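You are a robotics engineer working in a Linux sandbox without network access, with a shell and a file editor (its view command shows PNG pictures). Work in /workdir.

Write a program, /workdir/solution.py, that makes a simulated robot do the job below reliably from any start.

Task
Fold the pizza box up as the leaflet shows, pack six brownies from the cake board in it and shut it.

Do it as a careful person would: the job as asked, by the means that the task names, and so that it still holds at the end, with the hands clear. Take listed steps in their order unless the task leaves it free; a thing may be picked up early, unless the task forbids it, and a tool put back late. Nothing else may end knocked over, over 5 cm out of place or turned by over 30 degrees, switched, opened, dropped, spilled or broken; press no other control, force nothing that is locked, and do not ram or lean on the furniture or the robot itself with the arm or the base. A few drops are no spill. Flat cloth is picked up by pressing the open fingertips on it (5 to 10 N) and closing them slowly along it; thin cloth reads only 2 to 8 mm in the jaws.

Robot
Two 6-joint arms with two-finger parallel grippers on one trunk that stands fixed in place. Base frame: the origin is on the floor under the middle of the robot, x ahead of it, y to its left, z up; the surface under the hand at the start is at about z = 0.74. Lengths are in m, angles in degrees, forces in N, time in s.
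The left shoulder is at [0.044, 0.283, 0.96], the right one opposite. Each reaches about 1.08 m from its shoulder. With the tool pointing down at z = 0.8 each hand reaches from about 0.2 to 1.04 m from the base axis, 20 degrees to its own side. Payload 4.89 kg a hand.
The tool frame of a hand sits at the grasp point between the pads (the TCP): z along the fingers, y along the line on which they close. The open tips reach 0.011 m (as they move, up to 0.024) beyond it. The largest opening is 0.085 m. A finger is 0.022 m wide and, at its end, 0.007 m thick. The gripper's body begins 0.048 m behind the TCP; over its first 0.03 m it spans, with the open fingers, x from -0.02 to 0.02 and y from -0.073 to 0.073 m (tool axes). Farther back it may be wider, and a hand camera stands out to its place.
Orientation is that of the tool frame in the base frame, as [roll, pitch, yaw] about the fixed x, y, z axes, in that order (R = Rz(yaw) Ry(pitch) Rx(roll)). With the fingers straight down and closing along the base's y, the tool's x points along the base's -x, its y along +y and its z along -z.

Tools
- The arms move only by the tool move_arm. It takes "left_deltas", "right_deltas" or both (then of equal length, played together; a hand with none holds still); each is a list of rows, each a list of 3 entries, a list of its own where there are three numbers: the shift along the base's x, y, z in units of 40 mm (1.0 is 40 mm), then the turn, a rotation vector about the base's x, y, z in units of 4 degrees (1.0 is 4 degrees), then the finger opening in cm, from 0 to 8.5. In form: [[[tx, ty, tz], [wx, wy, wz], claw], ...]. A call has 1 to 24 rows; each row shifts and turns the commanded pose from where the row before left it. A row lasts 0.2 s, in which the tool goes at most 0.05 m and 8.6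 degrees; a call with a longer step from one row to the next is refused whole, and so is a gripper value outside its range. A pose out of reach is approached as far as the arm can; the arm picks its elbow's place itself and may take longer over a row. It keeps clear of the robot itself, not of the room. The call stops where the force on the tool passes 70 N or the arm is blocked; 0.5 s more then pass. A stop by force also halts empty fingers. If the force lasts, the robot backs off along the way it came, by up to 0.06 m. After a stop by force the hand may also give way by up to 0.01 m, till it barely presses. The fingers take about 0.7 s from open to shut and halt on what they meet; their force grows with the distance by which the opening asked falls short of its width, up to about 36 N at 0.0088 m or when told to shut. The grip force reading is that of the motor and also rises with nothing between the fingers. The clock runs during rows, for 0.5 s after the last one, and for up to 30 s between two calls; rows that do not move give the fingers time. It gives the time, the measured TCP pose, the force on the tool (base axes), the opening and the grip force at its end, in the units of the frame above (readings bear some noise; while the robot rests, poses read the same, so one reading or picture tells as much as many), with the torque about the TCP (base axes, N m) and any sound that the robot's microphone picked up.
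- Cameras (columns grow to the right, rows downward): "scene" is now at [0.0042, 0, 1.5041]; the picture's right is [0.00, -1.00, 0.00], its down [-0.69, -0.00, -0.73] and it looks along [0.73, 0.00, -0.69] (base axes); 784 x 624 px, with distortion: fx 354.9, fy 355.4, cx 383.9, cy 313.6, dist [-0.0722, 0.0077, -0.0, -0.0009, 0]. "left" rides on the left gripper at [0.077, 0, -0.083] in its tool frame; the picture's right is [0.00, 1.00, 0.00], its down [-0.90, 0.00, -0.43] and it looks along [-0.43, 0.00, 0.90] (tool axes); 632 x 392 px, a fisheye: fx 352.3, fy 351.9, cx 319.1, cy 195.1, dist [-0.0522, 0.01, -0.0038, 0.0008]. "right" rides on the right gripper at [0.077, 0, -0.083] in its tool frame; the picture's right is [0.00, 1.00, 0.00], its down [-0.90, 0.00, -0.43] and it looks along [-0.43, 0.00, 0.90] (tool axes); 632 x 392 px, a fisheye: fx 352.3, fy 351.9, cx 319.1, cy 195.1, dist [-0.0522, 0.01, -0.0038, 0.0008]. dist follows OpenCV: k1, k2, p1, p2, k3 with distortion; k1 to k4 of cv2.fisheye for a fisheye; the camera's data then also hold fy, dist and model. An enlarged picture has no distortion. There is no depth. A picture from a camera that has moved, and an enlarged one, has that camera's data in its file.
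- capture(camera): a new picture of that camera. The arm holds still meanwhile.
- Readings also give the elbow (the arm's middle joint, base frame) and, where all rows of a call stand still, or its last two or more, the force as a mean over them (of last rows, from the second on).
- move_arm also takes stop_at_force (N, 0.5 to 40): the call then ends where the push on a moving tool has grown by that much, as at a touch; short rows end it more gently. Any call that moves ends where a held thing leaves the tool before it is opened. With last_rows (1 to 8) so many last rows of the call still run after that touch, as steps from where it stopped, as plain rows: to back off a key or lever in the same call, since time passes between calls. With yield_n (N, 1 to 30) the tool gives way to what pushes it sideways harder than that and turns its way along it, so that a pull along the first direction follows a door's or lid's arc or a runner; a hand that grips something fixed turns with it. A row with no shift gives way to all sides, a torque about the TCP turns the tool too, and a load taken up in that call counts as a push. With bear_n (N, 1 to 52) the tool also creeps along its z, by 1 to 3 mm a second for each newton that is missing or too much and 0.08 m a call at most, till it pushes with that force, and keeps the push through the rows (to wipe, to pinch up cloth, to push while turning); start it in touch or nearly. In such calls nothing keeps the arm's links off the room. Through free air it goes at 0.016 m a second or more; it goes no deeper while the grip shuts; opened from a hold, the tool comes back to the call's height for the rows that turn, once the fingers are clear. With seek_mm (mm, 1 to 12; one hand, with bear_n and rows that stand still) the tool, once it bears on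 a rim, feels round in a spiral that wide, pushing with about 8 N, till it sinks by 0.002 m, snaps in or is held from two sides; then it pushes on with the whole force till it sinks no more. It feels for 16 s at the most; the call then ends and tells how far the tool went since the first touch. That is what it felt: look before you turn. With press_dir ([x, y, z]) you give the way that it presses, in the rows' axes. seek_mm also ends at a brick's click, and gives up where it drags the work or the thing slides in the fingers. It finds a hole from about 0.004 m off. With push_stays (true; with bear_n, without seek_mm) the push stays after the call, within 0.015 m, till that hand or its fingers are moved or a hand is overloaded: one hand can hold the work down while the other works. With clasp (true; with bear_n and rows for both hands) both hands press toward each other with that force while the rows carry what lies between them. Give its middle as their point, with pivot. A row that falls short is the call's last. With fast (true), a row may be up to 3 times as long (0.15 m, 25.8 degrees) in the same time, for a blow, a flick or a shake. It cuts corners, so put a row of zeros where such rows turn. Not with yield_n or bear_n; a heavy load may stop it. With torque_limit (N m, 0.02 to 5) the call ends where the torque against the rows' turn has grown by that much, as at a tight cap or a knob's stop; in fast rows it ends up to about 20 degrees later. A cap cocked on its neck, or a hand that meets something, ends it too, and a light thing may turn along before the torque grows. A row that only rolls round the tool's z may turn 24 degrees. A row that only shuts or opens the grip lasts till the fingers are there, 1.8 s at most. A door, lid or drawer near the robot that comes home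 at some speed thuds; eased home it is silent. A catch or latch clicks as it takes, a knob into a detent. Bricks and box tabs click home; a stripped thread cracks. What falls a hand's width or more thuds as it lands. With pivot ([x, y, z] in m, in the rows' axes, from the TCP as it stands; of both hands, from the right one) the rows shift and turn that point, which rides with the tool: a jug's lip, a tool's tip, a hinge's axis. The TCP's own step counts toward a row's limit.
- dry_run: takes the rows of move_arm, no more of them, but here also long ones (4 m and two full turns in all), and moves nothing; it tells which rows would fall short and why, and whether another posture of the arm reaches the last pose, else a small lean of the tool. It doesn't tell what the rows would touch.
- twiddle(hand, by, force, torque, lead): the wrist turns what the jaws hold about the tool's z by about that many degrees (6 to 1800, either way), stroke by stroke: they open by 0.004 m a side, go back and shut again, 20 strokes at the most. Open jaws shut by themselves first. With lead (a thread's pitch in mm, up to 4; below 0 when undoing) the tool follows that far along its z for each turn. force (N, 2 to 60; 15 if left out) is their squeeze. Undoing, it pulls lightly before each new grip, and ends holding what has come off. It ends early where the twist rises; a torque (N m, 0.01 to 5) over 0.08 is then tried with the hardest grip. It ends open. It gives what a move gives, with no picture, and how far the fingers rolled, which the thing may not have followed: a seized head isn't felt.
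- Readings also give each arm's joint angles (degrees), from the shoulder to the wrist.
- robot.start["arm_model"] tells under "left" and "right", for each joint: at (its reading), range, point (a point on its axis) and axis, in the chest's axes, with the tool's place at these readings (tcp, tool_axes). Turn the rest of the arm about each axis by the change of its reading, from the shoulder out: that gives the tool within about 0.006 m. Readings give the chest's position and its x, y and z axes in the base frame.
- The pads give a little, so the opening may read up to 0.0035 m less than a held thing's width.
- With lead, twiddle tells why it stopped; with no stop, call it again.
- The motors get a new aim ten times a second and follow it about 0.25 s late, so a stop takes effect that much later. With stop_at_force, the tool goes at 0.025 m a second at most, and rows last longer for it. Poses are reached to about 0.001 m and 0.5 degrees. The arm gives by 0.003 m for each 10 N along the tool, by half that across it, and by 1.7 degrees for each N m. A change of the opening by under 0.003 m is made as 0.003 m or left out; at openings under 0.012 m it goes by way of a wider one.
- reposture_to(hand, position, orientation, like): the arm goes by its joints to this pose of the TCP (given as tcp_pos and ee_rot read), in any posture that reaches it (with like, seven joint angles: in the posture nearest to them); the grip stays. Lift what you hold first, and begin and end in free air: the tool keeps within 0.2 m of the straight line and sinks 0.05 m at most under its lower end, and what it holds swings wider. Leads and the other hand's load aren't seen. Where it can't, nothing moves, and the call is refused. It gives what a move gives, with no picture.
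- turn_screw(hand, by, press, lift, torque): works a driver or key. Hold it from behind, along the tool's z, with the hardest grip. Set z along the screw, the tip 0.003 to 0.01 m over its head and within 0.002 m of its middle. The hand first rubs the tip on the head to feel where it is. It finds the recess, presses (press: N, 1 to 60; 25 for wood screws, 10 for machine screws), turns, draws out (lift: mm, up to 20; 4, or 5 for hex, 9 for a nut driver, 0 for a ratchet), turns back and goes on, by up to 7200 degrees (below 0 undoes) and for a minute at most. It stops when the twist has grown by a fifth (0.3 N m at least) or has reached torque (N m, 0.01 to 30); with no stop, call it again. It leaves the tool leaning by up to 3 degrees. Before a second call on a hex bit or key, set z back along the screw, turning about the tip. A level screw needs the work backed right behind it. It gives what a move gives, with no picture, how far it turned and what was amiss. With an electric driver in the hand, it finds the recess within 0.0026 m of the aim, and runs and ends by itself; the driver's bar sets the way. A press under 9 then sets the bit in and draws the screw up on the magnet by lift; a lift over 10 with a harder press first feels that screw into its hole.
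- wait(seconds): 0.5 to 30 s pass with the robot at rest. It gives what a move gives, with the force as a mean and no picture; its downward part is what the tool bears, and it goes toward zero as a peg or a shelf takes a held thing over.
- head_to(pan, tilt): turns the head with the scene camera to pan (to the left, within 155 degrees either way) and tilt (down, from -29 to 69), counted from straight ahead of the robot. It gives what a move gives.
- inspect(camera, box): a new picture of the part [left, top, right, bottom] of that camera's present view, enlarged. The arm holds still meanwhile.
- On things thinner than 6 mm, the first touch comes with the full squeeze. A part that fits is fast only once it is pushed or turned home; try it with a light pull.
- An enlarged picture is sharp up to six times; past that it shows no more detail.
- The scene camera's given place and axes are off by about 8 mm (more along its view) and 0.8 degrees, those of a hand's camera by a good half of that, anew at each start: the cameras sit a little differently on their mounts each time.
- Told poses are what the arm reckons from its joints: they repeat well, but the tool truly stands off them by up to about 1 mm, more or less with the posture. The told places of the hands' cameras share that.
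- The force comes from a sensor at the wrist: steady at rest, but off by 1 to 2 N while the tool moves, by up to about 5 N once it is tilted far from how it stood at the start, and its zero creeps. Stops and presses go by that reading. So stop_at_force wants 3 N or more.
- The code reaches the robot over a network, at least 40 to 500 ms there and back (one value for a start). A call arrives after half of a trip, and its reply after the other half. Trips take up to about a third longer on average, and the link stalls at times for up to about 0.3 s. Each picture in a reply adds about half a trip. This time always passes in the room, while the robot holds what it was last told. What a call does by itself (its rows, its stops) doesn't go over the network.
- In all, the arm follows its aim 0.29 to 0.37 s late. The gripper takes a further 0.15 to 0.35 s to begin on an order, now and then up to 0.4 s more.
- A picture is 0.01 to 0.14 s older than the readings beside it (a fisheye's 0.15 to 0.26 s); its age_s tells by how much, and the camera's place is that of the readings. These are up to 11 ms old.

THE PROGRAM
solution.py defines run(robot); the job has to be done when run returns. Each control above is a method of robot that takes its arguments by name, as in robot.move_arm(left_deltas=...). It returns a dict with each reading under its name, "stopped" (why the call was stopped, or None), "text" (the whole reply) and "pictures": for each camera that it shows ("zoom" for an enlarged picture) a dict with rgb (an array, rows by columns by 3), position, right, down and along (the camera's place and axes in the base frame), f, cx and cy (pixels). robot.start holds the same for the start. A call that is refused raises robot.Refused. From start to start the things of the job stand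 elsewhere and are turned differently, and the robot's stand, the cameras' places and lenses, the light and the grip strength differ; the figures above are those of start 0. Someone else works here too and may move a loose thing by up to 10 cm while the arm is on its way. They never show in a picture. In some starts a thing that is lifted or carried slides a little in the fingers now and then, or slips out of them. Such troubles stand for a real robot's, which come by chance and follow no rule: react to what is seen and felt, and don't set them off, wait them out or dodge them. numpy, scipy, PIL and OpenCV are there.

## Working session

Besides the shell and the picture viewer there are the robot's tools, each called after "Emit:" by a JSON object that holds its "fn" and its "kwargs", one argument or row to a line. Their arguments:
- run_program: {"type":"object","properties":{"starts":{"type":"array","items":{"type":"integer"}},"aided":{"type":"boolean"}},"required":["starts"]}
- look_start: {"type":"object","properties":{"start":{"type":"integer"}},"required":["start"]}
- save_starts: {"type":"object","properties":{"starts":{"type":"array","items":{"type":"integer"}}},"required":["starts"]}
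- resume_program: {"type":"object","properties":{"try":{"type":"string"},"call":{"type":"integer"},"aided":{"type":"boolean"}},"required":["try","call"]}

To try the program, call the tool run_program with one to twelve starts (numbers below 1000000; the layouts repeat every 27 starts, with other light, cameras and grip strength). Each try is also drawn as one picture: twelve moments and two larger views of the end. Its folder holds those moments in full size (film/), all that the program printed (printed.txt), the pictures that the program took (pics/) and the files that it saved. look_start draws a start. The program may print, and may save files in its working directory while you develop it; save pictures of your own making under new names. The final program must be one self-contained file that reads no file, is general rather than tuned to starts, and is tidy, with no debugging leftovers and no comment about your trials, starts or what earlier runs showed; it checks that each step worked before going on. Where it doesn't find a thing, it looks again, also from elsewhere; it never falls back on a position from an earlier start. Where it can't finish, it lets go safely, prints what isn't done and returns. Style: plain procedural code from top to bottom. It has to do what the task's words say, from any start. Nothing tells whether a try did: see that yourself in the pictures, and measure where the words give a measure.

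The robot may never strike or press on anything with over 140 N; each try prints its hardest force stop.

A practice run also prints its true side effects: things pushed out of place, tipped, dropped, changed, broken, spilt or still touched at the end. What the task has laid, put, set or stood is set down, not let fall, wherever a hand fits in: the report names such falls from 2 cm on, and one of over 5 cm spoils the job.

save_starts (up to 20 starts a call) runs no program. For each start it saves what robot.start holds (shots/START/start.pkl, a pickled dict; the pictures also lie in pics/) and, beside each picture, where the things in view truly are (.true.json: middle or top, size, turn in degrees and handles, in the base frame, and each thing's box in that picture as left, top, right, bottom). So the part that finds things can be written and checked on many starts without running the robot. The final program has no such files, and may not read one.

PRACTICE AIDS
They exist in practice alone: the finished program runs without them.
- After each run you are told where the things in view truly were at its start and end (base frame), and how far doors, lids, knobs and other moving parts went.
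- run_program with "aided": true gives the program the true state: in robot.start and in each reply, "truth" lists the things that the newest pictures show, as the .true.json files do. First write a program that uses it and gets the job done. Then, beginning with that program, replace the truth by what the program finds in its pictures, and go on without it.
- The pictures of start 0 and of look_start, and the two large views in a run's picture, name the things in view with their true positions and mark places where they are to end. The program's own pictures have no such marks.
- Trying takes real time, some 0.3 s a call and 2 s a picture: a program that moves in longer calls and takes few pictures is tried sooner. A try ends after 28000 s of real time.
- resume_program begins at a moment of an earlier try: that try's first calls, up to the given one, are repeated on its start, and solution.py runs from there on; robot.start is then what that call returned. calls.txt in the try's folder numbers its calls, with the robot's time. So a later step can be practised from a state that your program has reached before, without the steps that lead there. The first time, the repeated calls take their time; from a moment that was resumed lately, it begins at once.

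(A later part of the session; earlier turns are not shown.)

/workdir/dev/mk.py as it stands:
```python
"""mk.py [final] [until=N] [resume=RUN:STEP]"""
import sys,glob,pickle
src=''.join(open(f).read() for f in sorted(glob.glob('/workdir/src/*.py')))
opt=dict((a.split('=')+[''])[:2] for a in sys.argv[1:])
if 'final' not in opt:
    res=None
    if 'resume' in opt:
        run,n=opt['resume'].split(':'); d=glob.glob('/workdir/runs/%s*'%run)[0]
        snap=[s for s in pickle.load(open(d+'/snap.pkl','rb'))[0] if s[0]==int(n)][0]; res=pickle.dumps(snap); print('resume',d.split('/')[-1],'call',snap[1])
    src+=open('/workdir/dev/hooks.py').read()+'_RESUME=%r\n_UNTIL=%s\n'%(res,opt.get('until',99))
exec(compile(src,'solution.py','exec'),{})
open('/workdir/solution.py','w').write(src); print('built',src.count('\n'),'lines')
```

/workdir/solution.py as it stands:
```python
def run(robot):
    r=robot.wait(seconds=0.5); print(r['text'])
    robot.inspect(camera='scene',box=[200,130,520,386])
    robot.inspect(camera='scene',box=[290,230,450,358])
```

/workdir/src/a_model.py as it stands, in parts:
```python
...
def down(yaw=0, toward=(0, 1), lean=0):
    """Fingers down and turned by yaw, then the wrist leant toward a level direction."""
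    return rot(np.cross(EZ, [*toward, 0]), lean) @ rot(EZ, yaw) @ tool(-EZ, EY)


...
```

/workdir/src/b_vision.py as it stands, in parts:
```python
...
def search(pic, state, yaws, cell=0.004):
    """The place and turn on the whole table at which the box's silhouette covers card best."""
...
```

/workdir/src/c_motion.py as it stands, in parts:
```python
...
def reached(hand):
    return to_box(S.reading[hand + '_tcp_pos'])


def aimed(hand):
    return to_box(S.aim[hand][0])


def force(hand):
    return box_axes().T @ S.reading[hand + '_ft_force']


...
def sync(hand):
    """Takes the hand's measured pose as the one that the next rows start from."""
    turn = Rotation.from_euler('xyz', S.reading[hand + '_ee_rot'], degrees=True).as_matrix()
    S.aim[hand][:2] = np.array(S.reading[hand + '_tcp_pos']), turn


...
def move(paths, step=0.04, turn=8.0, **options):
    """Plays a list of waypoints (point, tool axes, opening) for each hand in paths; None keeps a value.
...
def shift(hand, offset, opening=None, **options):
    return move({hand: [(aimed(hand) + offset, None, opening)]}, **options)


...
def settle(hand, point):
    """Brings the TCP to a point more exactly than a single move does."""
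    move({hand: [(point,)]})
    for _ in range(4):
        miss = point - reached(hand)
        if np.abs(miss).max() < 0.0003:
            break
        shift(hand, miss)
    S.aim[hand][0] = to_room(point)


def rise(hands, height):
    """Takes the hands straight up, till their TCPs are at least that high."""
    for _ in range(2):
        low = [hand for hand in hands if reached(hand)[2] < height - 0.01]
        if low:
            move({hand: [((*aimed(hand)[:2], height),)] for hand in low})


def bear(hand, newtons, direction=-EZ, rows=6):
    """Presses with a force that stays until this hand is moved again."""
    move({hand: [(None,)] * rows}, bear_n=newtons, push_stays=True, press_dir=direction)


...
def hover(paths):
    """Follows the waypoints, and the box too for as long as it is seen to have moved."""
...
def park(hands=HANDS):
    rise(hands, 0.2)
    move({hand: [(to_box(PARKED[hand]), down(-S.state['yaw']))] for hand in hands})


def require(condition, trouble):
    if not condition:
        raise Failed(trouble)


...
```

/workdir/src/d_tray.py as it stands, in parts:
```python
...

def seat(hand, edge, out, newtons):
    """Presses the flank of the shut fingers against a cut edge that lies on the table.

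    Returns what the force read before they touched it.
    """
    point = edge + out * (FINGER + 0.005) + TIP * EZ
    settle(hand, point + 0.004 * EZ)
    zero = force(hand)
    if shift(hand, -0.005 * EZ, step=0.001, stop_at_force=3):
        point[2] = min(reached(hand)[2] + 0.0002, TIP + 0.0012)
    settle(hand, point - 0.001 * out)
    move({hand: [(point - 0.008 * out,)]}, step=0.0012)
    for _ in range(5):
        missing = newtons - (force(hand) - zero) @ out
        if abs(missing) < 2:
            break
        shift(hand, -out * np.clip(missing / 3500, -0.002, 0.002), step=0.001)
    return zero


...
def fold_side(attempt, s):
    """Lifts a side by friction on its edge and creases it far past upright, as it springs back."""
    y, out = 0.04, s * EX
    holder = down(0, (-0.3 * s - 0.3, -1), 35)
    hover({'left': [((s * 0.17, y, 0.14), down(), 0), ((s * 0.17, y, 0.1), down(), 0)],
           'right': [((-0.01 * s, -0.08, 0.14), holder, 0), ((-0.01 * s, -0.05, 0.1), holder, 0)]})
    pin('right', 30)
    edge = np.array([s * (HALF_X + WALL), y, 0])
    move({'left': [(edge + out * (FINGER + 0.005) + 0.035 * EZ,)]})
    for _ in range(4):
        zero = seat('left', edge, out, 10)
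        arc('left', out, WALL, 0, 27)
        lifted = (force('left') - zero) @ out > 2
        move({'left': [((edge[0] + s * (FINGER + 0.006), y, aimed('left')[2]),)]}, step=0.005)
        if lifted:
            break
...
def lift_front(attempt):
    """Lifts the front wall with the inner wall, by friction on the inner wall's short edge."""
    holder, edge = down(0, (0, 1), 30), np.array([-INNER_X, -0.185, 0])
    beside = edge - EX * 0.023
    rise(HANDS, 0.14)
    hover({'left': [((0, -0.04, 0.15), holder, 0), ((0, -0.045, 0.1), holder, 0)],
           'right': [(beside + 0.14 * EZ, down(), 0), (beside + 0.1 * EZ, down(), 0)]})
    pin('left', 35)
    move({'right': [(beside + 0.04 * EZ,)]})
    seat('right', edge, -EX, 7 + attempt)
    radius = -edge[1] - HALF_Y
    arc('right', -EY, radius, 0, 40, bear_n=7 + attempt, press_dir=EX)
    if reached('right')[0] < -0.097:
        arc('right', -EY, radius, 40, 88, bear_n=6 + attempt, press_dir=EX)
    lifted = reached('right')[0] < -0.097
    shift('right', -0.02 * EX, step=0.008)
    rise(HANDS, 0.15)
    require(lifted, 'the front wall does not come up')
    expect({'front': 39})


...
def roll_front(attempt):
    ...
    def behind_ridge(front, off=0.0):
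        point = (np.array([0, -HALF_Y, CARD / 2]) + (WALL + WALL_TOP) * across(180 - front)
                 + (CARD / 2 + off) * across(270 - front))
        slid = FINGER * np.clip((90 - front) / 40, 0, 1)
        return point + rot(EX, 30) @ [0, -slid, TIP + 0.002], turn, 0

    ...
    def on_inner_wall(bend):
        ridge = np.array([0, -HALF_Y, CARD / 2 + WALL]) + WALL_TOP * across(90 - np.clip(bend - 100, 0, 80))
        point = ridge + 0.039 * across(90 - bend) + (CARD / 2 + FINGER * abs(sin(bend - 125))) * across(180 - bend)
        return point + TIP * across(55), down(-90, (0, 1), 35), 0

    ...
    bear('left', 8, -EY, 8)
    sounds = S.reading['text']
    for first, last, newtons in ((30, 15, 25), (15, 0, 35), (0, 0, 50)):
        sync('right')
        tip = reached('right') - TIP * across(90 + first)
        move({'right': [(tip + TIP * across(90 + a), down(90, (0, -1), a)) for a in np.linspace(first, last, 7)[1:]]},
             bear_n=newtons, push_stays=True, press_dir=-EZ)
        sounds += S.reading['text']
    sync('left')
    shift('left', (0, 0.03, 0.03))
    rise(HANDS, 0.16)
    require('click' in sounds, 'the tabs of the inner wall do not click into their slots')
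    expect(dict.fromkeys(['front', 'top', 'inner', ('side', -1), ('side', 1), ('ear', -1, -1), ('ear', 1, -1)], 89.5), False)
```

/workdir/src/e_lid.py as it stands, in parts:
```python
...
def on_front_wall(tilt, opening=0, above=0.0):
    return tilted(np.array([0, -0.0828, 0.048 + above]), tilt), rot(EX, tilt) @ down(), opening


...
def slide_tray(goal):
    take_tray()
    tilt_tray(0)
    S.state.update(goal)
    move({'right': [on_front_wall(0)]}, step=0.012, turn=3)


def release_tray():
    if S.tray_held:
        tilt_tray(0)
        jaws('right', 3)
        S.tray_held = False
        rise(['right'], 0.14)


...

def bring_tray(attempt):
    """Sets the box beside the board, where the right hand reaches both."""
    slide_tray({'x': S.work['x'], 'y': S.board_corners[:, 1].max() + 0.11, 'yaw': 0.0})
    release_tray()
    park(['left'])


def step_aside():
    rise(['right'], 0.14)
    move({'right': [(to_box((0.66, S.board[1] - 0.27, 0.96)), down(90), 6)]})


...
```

View /workdir/o.jpg

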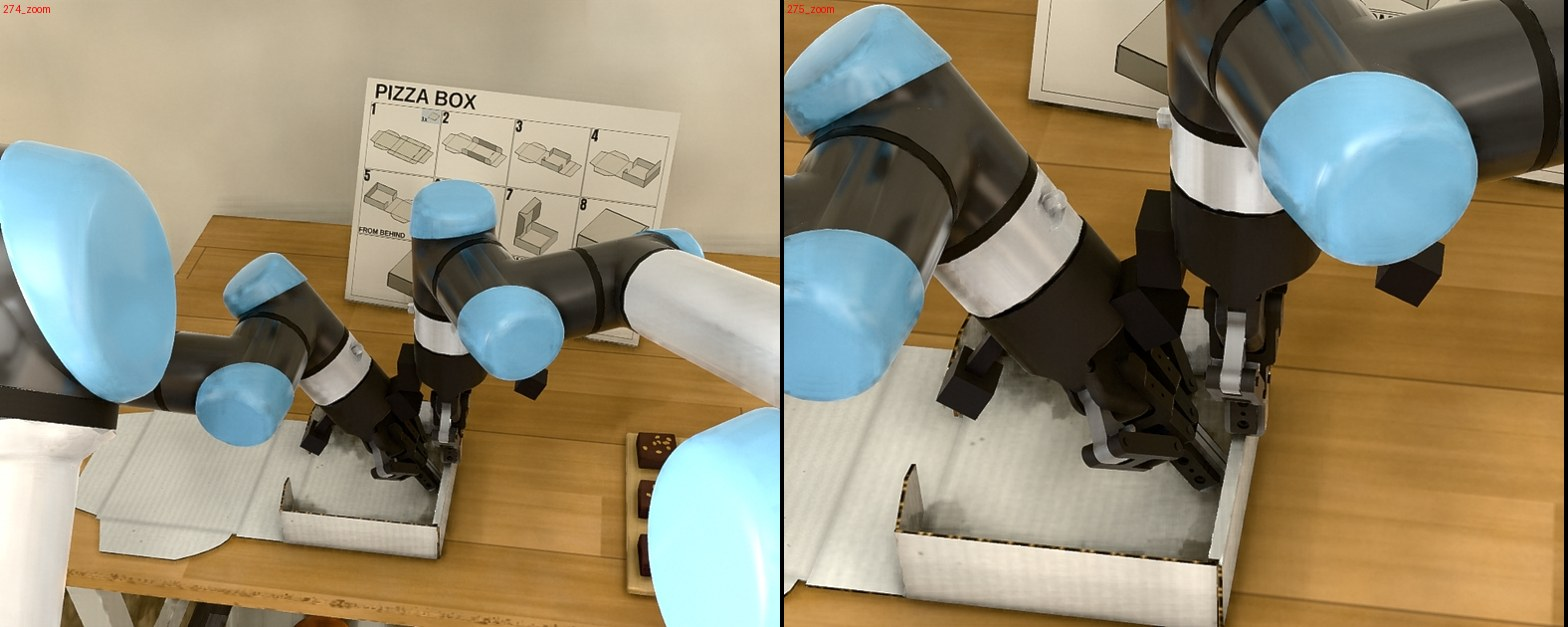

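```bash
cd /workdir && cat > dev/ed.py <<'E'
def sub(f,a,b,n=1):
    p='/workdir/src/'+f+'.py'; s=open(p).read()
    assert s.count(a)>=1,('missing',a[:60]); assert n==0 or s.count(a)==n,('count',s.count(a),a[:60])
    open(p,'w').write(s.replace(a,b))
def func(f,name,new):
    import re
    p='/workdir/src/'+f+'.py'; s=open(p).read(); i=s.index('def %s('%name)
    m=re.search(r'\n\n\n(?=\S)',s[i:]); j=i+m.start() if m else len(s.rstrip('\n'))
    s=s[:i]+new.strip('\n')+s[j:] if new else s[:i]+s[j+3:]
    open(p,'w').write(s)
E
python3 - <<'E'
exec(open('/workdir/dev/ed.py').read())
func('c_motion','settle','')
func('d_tray','seat','''
def seat(hand, edge, out, newtons):
    """Presses the flank of the shut fingers against a cut edge that lies on the table."""
    point = edge + out * (FINGER + 0.005)
    move({hand: [(point + (TIP + 0.004) * EZ,)]}, step=0.01)
    on_table = shift(hand, -0.0055 * EZ, step=0.001, stop_at_force=3)
    height = (reached(hand)[2] if on_table else TIP) - 0.0005
    require(height < TIP + 0.0015, 'the fingers do not get down beside an edge')
    move({hand: [(point + height * EZ,)]})
    require(shift(hand, -0.016 * out, step=0.0012, stop_at_force=5), 'the fingers do not meet an edge')
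    move({hand: [(None,)] * 6}, bear_n=newtons, push_stays=True, press_dir=-out)
''')
sub('d_tray','''    y, out = 0.04, s * EX''','''    y, out = 0.035, s * EX''')
sub('d_tray',"    pin('right', 30)\n","    pin('right', 45)\n")
sub('d_tray','''    for _ in range(4):
        zero = seat('left', edge, out, 10)
        arc('left', out, WALL, 0, 27)
        lifted = (force('left') - zero) @ out > 2
        move({'left': [((edge[0] + s * (FINGER + 0.006), y, aimed('left')[2]),)]}, step=0.005)
        if lifted:
            break
    seat('left', edge, out, 10)
''','''    zero = force('left')
    for newtons in (13, 15, 17):
        seat('left', edge, out, newtons)
        arc('left', out, WALL, 0, 24, bear_n=newtons, press_dir=-out)
        lifted = (force('left') - zero) @ out > 3
        move({'left': [((edge[0] + s * (FINGER + 0.012), y, aimed('left')[2]),)]}, step=0.008)
        if lifted:
            break
    seat('left', edge, out, 10)
''')
sub('d_tray',"holder, edge = down(0, (0, 1), 30), np","holder, edge = down(-90, (0, 1), 35), np")
sub('d_tray',"[((0, -0.04, 0.15), holder, 0), ((0, -0.045, 0.1), holder, 0)]","[((0, -0.04, 0.15), holder, 0), ((0, -0.05, 0.1), holder, 0)]")
sub('d_tray',"    pin('left', 35)\n","    pin('left', 48)\n")
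sub('d_tray',"seat('right', edge, -EX, 7 + attempt)","seat('right', edge, -EX, 10 + 2 * attempt)")
sub('d_tray',"0, 40, bear_n=7 + attempt,","0, 40, bear_n=10 + 2 * attempt,")
sub('d_tray',"""    if reached('right')[0] < -0.097:
        arc('right', -EY, radius, 40, 88, bear_n=6 + attempt, press_dir=EX)
    lifted = reached('right')[0] < -0.097
    shift('right', -0.02 * EX, step=0.008)
""","""    if force('right')[0] < -4:
        arc('right', -EY, radius, 40, 88, bear_n=8 + 2 * attempt, press_dir=EX)
    lifted = force('right')[0] < -4 and reached('right')[2] > 0.11
    shift('right', -0.025 * EX, step=0.008)
""")
sub('d_tray',"point = (np.array([0, -HALF_Y, CARD / 2]) + (WALL + WALL_TOP)","point = (np.array([-0.018, -HALF_Y, CARD / 2]) + (WALL + WALL_TOP)")
sub('d_tray',"ridge = np.array([0, -HALF_Y, CARD / 2 + WALL])","ridge = np.array([0.024, -HALF_Y, CARD / 2 + WALL])")
sub('d_tray',"""    sync('left')
    shift('left', (0, 0.03, 0.03))
""","""    shift('right', 0.04 * EZ, step=0.02)
    move({'right': [((-0.02, -0.18, 0.16),)]})
    sync('left')
    shift('left', (0, 0.03, 0.03))
""")
E
python3 dev/mk.py
```

```text
built 1259 lines
```

Emit:
{"fn": "run_program", "kwargs": {
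  "starts": [0,6],
  "aided": true
}}

```text
start 0: the program ran to its end; ended at 725 s after 353 calls; force stops 0; side effects: none; picture: runs/048_start0/film.png
truly, at the start (base frame, m): pizza box middle [0.789, 0.133, 0.741], turned -18.0 degrees; brownie middle [0.786, -0.272, 0.76], turned -98.0 degrees; pizza box inside top [0.789, 0.134, 0.742], turned -18.0 degrees; brownie middle [0.795, -0.195, 0.76], turned -97.0 degrees; brownie middle [0.716, -0.185, 0.76], turned -93.0 degrees; brownie middle [0.874, -0.204, 0.76], turned -93.0 degrees; brownie middle [0.706, -0.263, 0.76], turned -99.0 degrees; brownie middle [0.865, -0.282, 0.76], turned -97.0 degrees; pizza box left side middle [0.672, 0.171, 0.741], turned to 0.0 degrees (shut 90.0, open 0.0); pizza box left back ear middle [0.707, 0.277, 0.741], turned to 0.0 degrees (shut 90.0, open 0.0); pizza box left front ear middle [0.638, 0.064, 0.741], turned to -0.0 degrees (shut 90.0, open 0.0); pizza box back wall middle [0.824, 0.239, 0.741], turned to -0.0 degrees (shut 90.0, open 0.0); pizza box left lid wing middle [0.751, 0.38, 0.741], turned to 0.0 degrees (shut 90.0, open 0.0); folded teal t-shirt middle [0.785, -0.449, 0.771], turned -89.0 degrees; pizza box front wall middle [0.754, 0.026, 0.741], turned to -0.0 degrees (shut 90.0, open 0.0); folded teal t-shirt middle [0.795, -0.445, 0.75], turned -91.0 degrees
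truly, at the end (base frame, m): pizza box middle [0.702, -0.037, 0.741], turned -3.0 degrees; brownie middle [0.738, 0.016, 0.752], turned -92.0 degrees; pizza box inside top [0.702, -0.035, 0.742], turned -3.0 degrees; brownie middle [0.672, 0.018, 0.752], turned -93.0 degrees; brownie middle [0.735, -0.034, 0.752], turned -93.0 degrees; brownie middle [0.669, -0.03, 0.752], turned -92.0 degrees; brownie middle [0.734, -0.081, 0.752], turned -92.0 degrees; brownie middle [0.667, -0.079, 0.752], turned -93.0 degrees; folded teal t-shirt middle [0.785, -0.449, 0.771], turned -89.0 degrees; folded teal t-shirt middle [0.795, -0.445, 0.75], turned -91.0 degrees
truly, parts that move: pizza box left side turns from 90 (shut) to 0 (open) degrees: 0 at the start, -0.2 to 157.2 on the way, 89.2 at the end; pizza box left back ear turns from 90 (shut) to 0 (open) degrees: 0 at the start, -58.6 to 172 on the way, 91.3 at the end; pizza box left front ear turns from 90 (shut) to 0 (open) degrees: -0 at the start, -58.7 to 158 on the way, 89.6 at the end; pizza box back wall turns from 90 (shut) to 0 (open) degrees: -0 at the start, -1.7 to 90.5 on the way, 90.3 at the end; pizza box left lid wing turns from 90 (shut) to 0 (open) degrees: 0 at the start, 0 to 109.3 on the way, 88 at the end; pizza box front wall turns from 90 (shut) to 0 (open) degrees: -0 at the start, -2.2 to 90.7 on the way, 89.5 at the end; pizza box wall top turns from 90 (shut) to 0 (open) degrees: -0 at the start, -0.1 to 90 on the way, 85.8 at the end; pizza box inner wall turns from 90 (shut) to 0 (open) degrees: -0 at the start, -0.3 to 116 on the way, 93.4 at the end
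The box is folded, packed with six brownies and shut.

start 6: the program ran to its end; ended at 718 s after 337 calls; force stops 0; side effects: none; picture: runs/048_start6/film.png
truly, at the start (base frame, m): pizza box middle [0.77, 0.167, 0.741], turned -30.0 degrees; brownie middle [0.804, -0.132, 0.76], turned -87.0 degrees; pizza box inside top [0.77, 0.168, 0.742], turned -30.0 degrees; brownie middle [0.644, -0.132, 0.76], turned -86.0 degrees; brownie middle [0.724, -0.21, 0.76], turned -91.0 degrees; brownie middle [0.804, -0.21, 0.76], turned -90.0 degrees; brownie middle [0.724, -0.132, 0.76], turned -90.0 degrees; brownie middle [0.644, -0.21, 0.76], turned -92.0 degrees; folded teal t-shirt middle [0.735, -0.399, 0.771], turned -89.0 degrees; folded teal t-shirt middle [0.745, -0.395, 0.75], turned -91.0 degrees; pizza box left side middle [0.663, 0.228, 0.741], turned to 0.0 degrees (shut 90.0, open 0.0); pizza box left back ear middle [0.719, 0.324, 0.741], turned to 0.0 degrees (shut 90.0, open 0.0); pizza box left front ear middle [0.608, 0.13, 0.741], turned to -0.0 degrees (shut 90.0, open 0.0); pizza box back wall middle [0.825, 0.264, 0.741], turned to -0.0 degrees (shut 90.0, open 0.0); cake board middle [0.724, -0.171, 0.745], turned -90.0 degrees; pizza box front wall middle [0.714, 0.07, 0.741], turned to -0.0 degrees (shut 90.0, open 0.0)
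truly, at the end (base frame, m): pizza box middle [0.702, 0.007, 0.741], turned -4.0 degrees; brownie middle [0.738, 0.061, 0.752], turned -94.0 degrees; pizza box inside top [0.702, 0.009, 0.742], turned -4.0 degrees; brownie middle [0.672, 0.064, 0.752], turned -93.0 degrees; brownie middle [0.735, 0.012, 0.752], turned -93.0 degrees; brownie middle [0.731, -0.037, 0.752], turned -93.0 degrees; brownie middle [0.664, -0.033, 0.752], turned -93.0 degrees; folded teal t-shirt middle [0.735, -0.399, 0.771], turned -89.0 degrees; folded teal t-shirt middle [0.745, -0.395, 0.75], turned -91.0 degrees
truly, parts that move: pizza box left side turns from 90 (shut) to 0 (open) degrees: 0 at the start, 0 to 161.3 on the way, 89.3 at the end; pizza box left back ear turns from 90 (shut) to 0 (open) degrees: 0 at the start, -74.7 to 172 on the way, 91.4 at the end; pizza box left front ear turns from 90 (shut) to 0 (open) degrees: -0 at the start, -74.7 to 157.7 on the way, 89.6 at the end; pizza box back wall turns from 90 (shut) to 0 (open) degrees: -0 at the start, -1.5 to 90.5 on the way, 90.1 at the end; pizza box front wall turns from 90 (shut) to 0 (open) degrees: -0 at the start, -3.1 to 91.2 on the way, 89.5 at the end; pizza box left lid wing turns from 90 (shut) to 0 (open) degrees: 0 at the start, 0 to 109 on the way, 88 at the end; pizza box wall top turns from 90 (shut) to 0 (open) degrees: -0 at the start, -0.1 to 90.2 on the way, 84.6 at the end; pizza box inner wall turns from 90 (shut) to 0 (open) degrees: -0 at the start, -0 to 116.4 on the way, 94.6 at the end
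The box is folded, packed with six brownies and shut.
```

```bash
cd /workdir && mkdir -p keep && cp -r src keep/src_048; W=150 ./g 048 '^FAIL|^END|NOMATCH|Error|heard|^STEP (3|4|9|1[1-9]|2[5-9]) '; W=170 ./g 048_start0 'LOOK.*(lid|wing|flap)|OFF.*(pack|wing|flap|lid)|(pack|wing|flap|lid|tray|back_ear).*OFF'
```

```text
== runs/048_start0
STEP 3 fold_side (-1,) call 70 t129 (0.704 0.179 3.2) box(1.8 -1.2 -1.2) lbe=-32 lfe=-32 ls=82
STEP 4 fold_side (1,) call 97 t183 (0.706 0.178 2.0) box(0.1 0.2 -0.0) lfe=-32 ls=82 rbe=-35 rfe=-35 rs=84
STEP 9 lift_front () call 158 t327 (0.699 0.179 4.5) box(2.3 0.0 0.5) fw=40 lbe=83 lfe=82 ls=80 rfe=82 rs=82
 heard: click, click
STEP 11 roll_front () call 193 t400 (0.701 0.179 5.1) box(2.9 -20.8 -3.1) rbe=82
 LOOK 196 tuck_back_ear:866/slide_tray NOMATCH box(2.9 -20.8 -3.1) sd 0.4 0.7 0.1 | true lbe=82
STEP 12 tuck_back_ear (-1,) call 207 t427 (0.700 0.180 7.9) box(-0.0 0.4 0.1) 
STEP 13 tuck_back_ear (1,) call 213 t439 (0.700 0.180 7.9) box(1.1 0.2 0.1) 
STEP 14 raise_lid () call 222 t458 (0.701 0.179 8.0) box(0.6 1.0 0.0) iw=93
STEP 15 fold_wing (-1,) call 231 t478 (0.700 0.178 7.8) box(1.2 -2.8 0.2 tilt18) iw=93
STEP 16 fold_wing (1,) call 239 t495 (0.700 0.177 8.0) box(1.7 -2.8 0.0 tilt18) iw=93
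STEP 17 fold_flap () call 248 t513 (0.700 0.177 8.1) box(1.3 -0.5 -0.1) iw=93
STEP 18 bring_tray () call 252 t522 (0.700 -0.033 0.0) box(2.0 -0.2 0.0) iw=93 wt=86
STEP 19 pack_brownie ((0.033, 0.054, 0.045),) call 264 t547 (0.701 -0.034 0.1) box(0.8 0.6 -0.1) bw=13 iw=93 wt=86
STEP 25 tuck_wings () call 340 t698 (0.702 -0.039 -3.0) box(0.5 -0.4 0.0) l=63 lf=63 wt=86
STEP 26 shut_lid () call 353 t724 (0.702 -0.037 -2.7) box(0.4 0.1 -0.3) 
END bw=90 fw=90 iw=93 lbe=91 lfe=90 llw=88 ls=89 l=92 lf=88 rbe=90 rfe=90 rlw=88 rs=89 wt=86 [([34, 55, 12], 0), ([-32, 54, 12], 0), ([33, 5, 12], 0),
== runs/048_start6
STEP 3 fold_side (-1,) call 54 t104 (0.707 0.184 1.4) box(0.1 0.4 -0.4) lbe=-36 lfe=-36 ls=84
STEP 4 fold_side (1,) call 81 t161 (0.708 0.183 0.7) box(-0.6 1.0 0.3) lfe=-36 ls=84 rbe=-34 rfe=-34 rs=84
STEP 9 lift_front () call 142 t311 (0.706 0.183 1.4) box(0.9 1.2 0.6) fw=39 lbe=83 lfe=82 ls=80 rfe=83 rs=83
 heard: click, click
STEP 11 roll_front () call 177 t387 (0.708 0.183 1.4) box(1.4 -19.4 -1.4) rbe=83
 LOOK 180 tuck_back_ear:866/slide_tray NOMATCH box(1.4 -19.4 -1.4) sd 0.4 0.9 0.1 | true rbe=83
STEP 12 tuck_back_ear (-1,) call 191 t414 (0.701 0.178 7.6) box(-0.4 1.0 0.4) 
STEP 13 tuck_back_ear (1,) call 197 t427 (0.701 0.178 7.7) box(-0.4 1.1 0.3) 
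STEP 14 raise_lid () call 206 t447 (0.702 0.176 7.4) box(-0.5 1.3 -0.4) iw=94 wt=86
STEP 15 fold_wing (-1,) call 215 t467 (0.700 0.173 7.4) box(2.8 -1.9 -0.4 tilt17) iw=94 wt=86
STEP 16 fold_wing (1,) call 223 t484 (0.700 0.173 7.2) box(1.3 -1.7 -0.2 tilt17) iw=94 wt=86
STEP 17 fold_flap () call 232 t504 (0.701 0.173 7.4) box(0.5 0.2 -0.4) iw=94 wt=86
STEP 18 bring_tray () call 236 t513 (0.700 0.015 0.0) box(1.0 -0.2 0.0) iw=95 wt=85
STEP 19 pack_brownie ((0.033, 0.054, 0.045),) call 248 t536 (0.700 0.013 -0.4) box(0.5 2.0 0.4) bw=14 iw=95 wt=85
STEP 25 tuck_wings () call 324 t690 (0.702 0.006 -3.8) box(0.3 0.6 -0.2) l=62 lf=64 wt=85
STEP 26 shut_lid () call 337 t717 (0.702 0.006 -4.0) box(0.4 1.1 0.0) 
END bw=90 fw=90 iw=95 lbe=91 lfe=90 llw=88 ls=89 l=92 lf=88 rbe=92 rfe=90 rlw=88 rs=89 wt=85 [([33, 58, 12], 0), ([-34, 56, 12], 0), ([33, 8, 12], 0),
== runs/048_start0
 LOOK 20 place_blank:633/slide_blank ok box(0.3 0.2 0.0) sd 0.2 0.3 0.1 | true 
 m 26 place_blank:633/slide_blank l[-79.6 112.7 116.7] F[-0.3 0.5 -0.5] w85.3 OFF4 box(15.6 -4.7 -2.2)
 LOOK 27 place_blank:633/slide_blank ok box(-0.0 -0.2 -0.2) sd 0.3 0.3 0.1 | true 
 LOOK 29 place_blank:633/slide_blank ok box(0.1 -0.1 -0.2) sd 0.3 0.3 0.1 | true 
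 m 35 place_blank:633/slide_blank l[-80.5 112.1 116.7] F[-0.4 0.7 0.] w85.3 OFF4 box(3.9 -1.2 0.2)
 LOOK 36 place_blank:633/slide_blank ok box(0.1 0.0 -0.2) sd 0.3 0.3 0.1 | true 
 LOOK 196 tuck_back_ear:866/slide_tray NOMATCH box(2.9 -20.8 -3.1) sd 0.4 0.7 0.1 | true lbe=82
 LOOK 197 tuck_back_ear:866/slide_tray ok box(0.2 -0.2 -0.4) sd 0.3 0.2 0.1 | true lbe=82
 LOOK 199 tuck_back_ear:866/slide_tray ok box(0.4 0.1 -0.4) sd 0.3 0.2 0.1 | true 
 LOOK 222 raise_lid:907/measure_lid ok box(0.6 1.0 0.0) sd 0.3 0.3 0.2 back=20 lid=6 | true iw=93
 LOOK 224 fold_wing:925/offer_lid ok box(2.2 -3.0 0.2 tilt17) sd 0.3 0.3 0.2 back=18 lid=7 | true iw=93
 LOOK 232 fold_wing:925/offer_lid ok box(1.7 -2.8 0.0 tilt18) sd 0.3 0.3 0.2 back=19 lid=6 | true iw=93
 LOOK 240 fold_flap:950/offer_lid ok box(1.8 -3.6 -0.1 tilt18) sd 0.3 0.3 0.2 back=23 lid=5 | true iw=93
 LOOK 254 pack_brownie:1005/look ok box(0.8 0.6 -0.1) sd 0.3 0.3 0.2 back=14 lid=4 | true iw=93 lf=64 wt=86
 LOOK 266 pack_brownie:1005/look ok box(0.8 0.6 -0.1) sd 0.3 0.3 0.2 back=13 lid=4 | true iw=93 lf=64 wt=86
 LOOK 278 pack_brownie:1005/look ok box(0.7 0.6 -0.1) sd 0.3 0.3 0.2 back=13 lid=4 | true iw=93 lf=64 wt=86
 LOOK 290 pack_brownie:1005/look ok box(0.8 0.5 -0.0) sd 0.3 0.3 0.2 back=13 lid=4 | true iw=93 lf=64 wt=86
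 LOOK 302 pack_brownie:1005/look ok box(0.8 0.6 -0.1) sd 0.3 0.3 0.2 back=13 lid=4 | true iw=93 lf=64 wt=86
 LOOK 314 pack_brownie:1005/look ok box(0.8 0.5 -0.1) sd 0.3 0.3 0.2 back=13 lid=4 | true iw=93 lf=64 wt=86
 LOOK 326 tuck_wings:1051/measure_lid ok box(0.8 0.6 -0.0) sd 0.3 0.3 0.2 back=13 lid=4 | true iw=93 lf=64 wt=86
 LOOK 328 tuck_wings:1055/hover ok box(0.8 0.2 0.0) sd 0.4 0.4 0.2 back=13 lid=4 | true llw=55 l=4 lf=64 rlw=55 wt=86
 LOOK 340 tuck_wings:1073/look ok box(0.5 -0.4 0.0) sd 0.4 0.3 0.2 lid=63 | true l=63 lf=63 wt=86
 LOOK 342 shut_lid:1088/hover ok box(0.7 -0.3 -0.0) sd 0.4 0.3 0.2 lid=63 | true l=63 lf=63 wt=86
 m 351 shut_lid:1099/park l[0.1 -8.7 194.1] F[-1.5 0.4 -0.4] w85.3 OFF6 r[-49.5 -242.7 200.4] F[0.7 -0.1 -0.6] w0.0 iw=93 wt=86 box(0.6 1.7 -0.0)
 LOOK 353 shut_lid:1103/look ok box(0.4 0.1 -0.3) sd 0.3 0.3 0.2 lid=88 | true 
```

View /workdir/runs/048_start0/film.png

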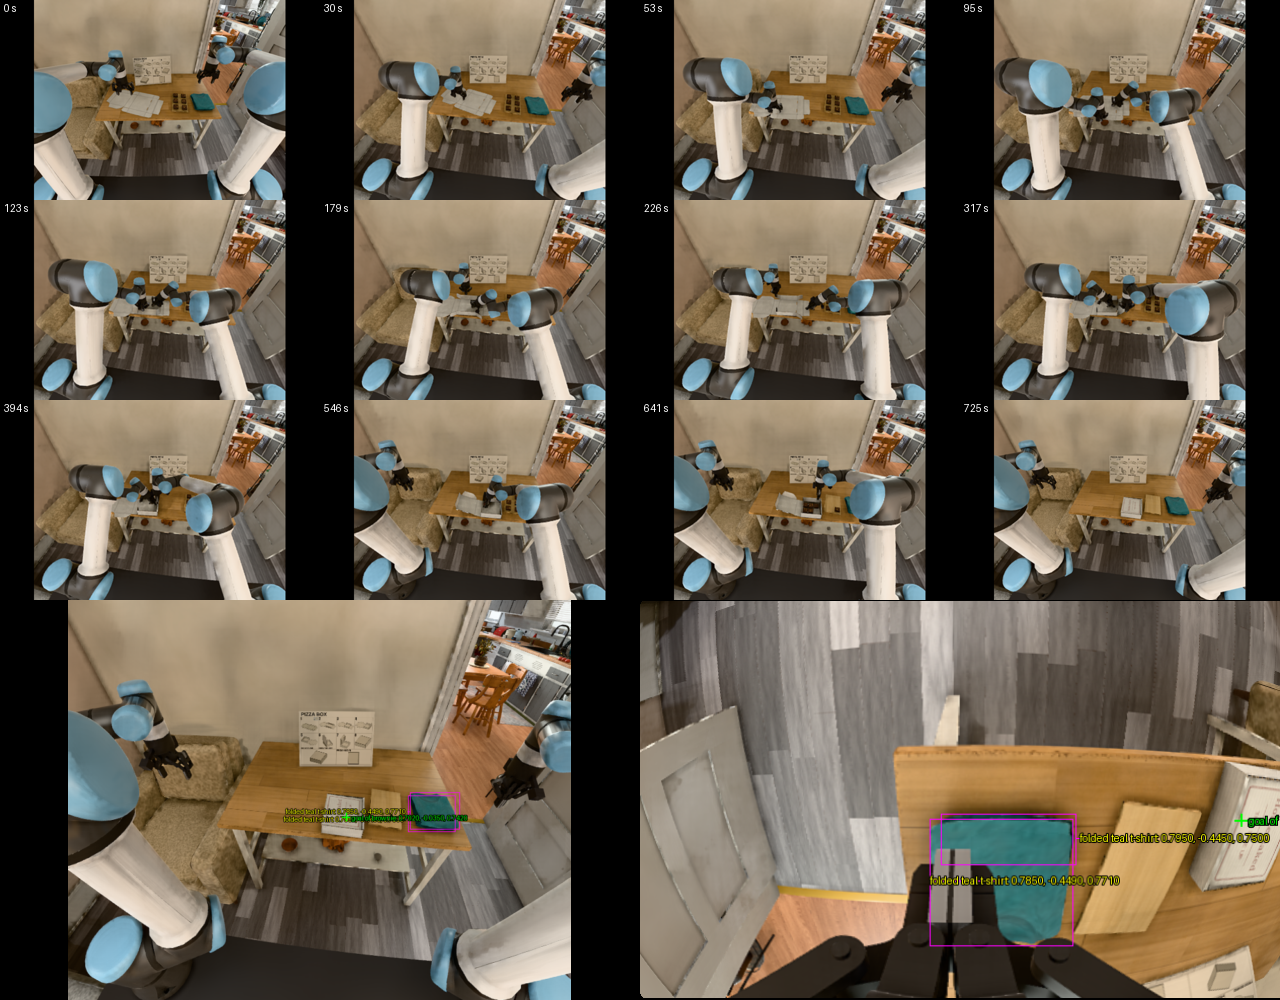

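```bash
cd /workdir && python3 - <<'E'
exec(open('/workdir/dev/ed.py').read())
sub('d_tray',"    shift('right', 0.04 * EZ, step=0.02)\n","    rise(['right'], 0.11)\n")
func('e_lid','bring_tray','''
def bring_tray(attempt):
    """Sets the box beside the board, where the right hand reaches both, and presses its front wall home again."""
    slide_tray({'x': S.work['x'], 'y': S.board_corners[:, 1].max() + 0.11, 'yaw': 0.0})
    release_tray()
    park(['left'])
    hover({'right': [on_front_wall(0, 0, 0.07), on_front_wall(0, 0, 0.045)]})
    shift('right', -0.025 * EZ, step=0.002, stop_at_force=5)
    bear('right', 25)
    rise(['right'], 0.14)
''')
E
python3 dev/mk.py
```

```text
built 1263 lines
```

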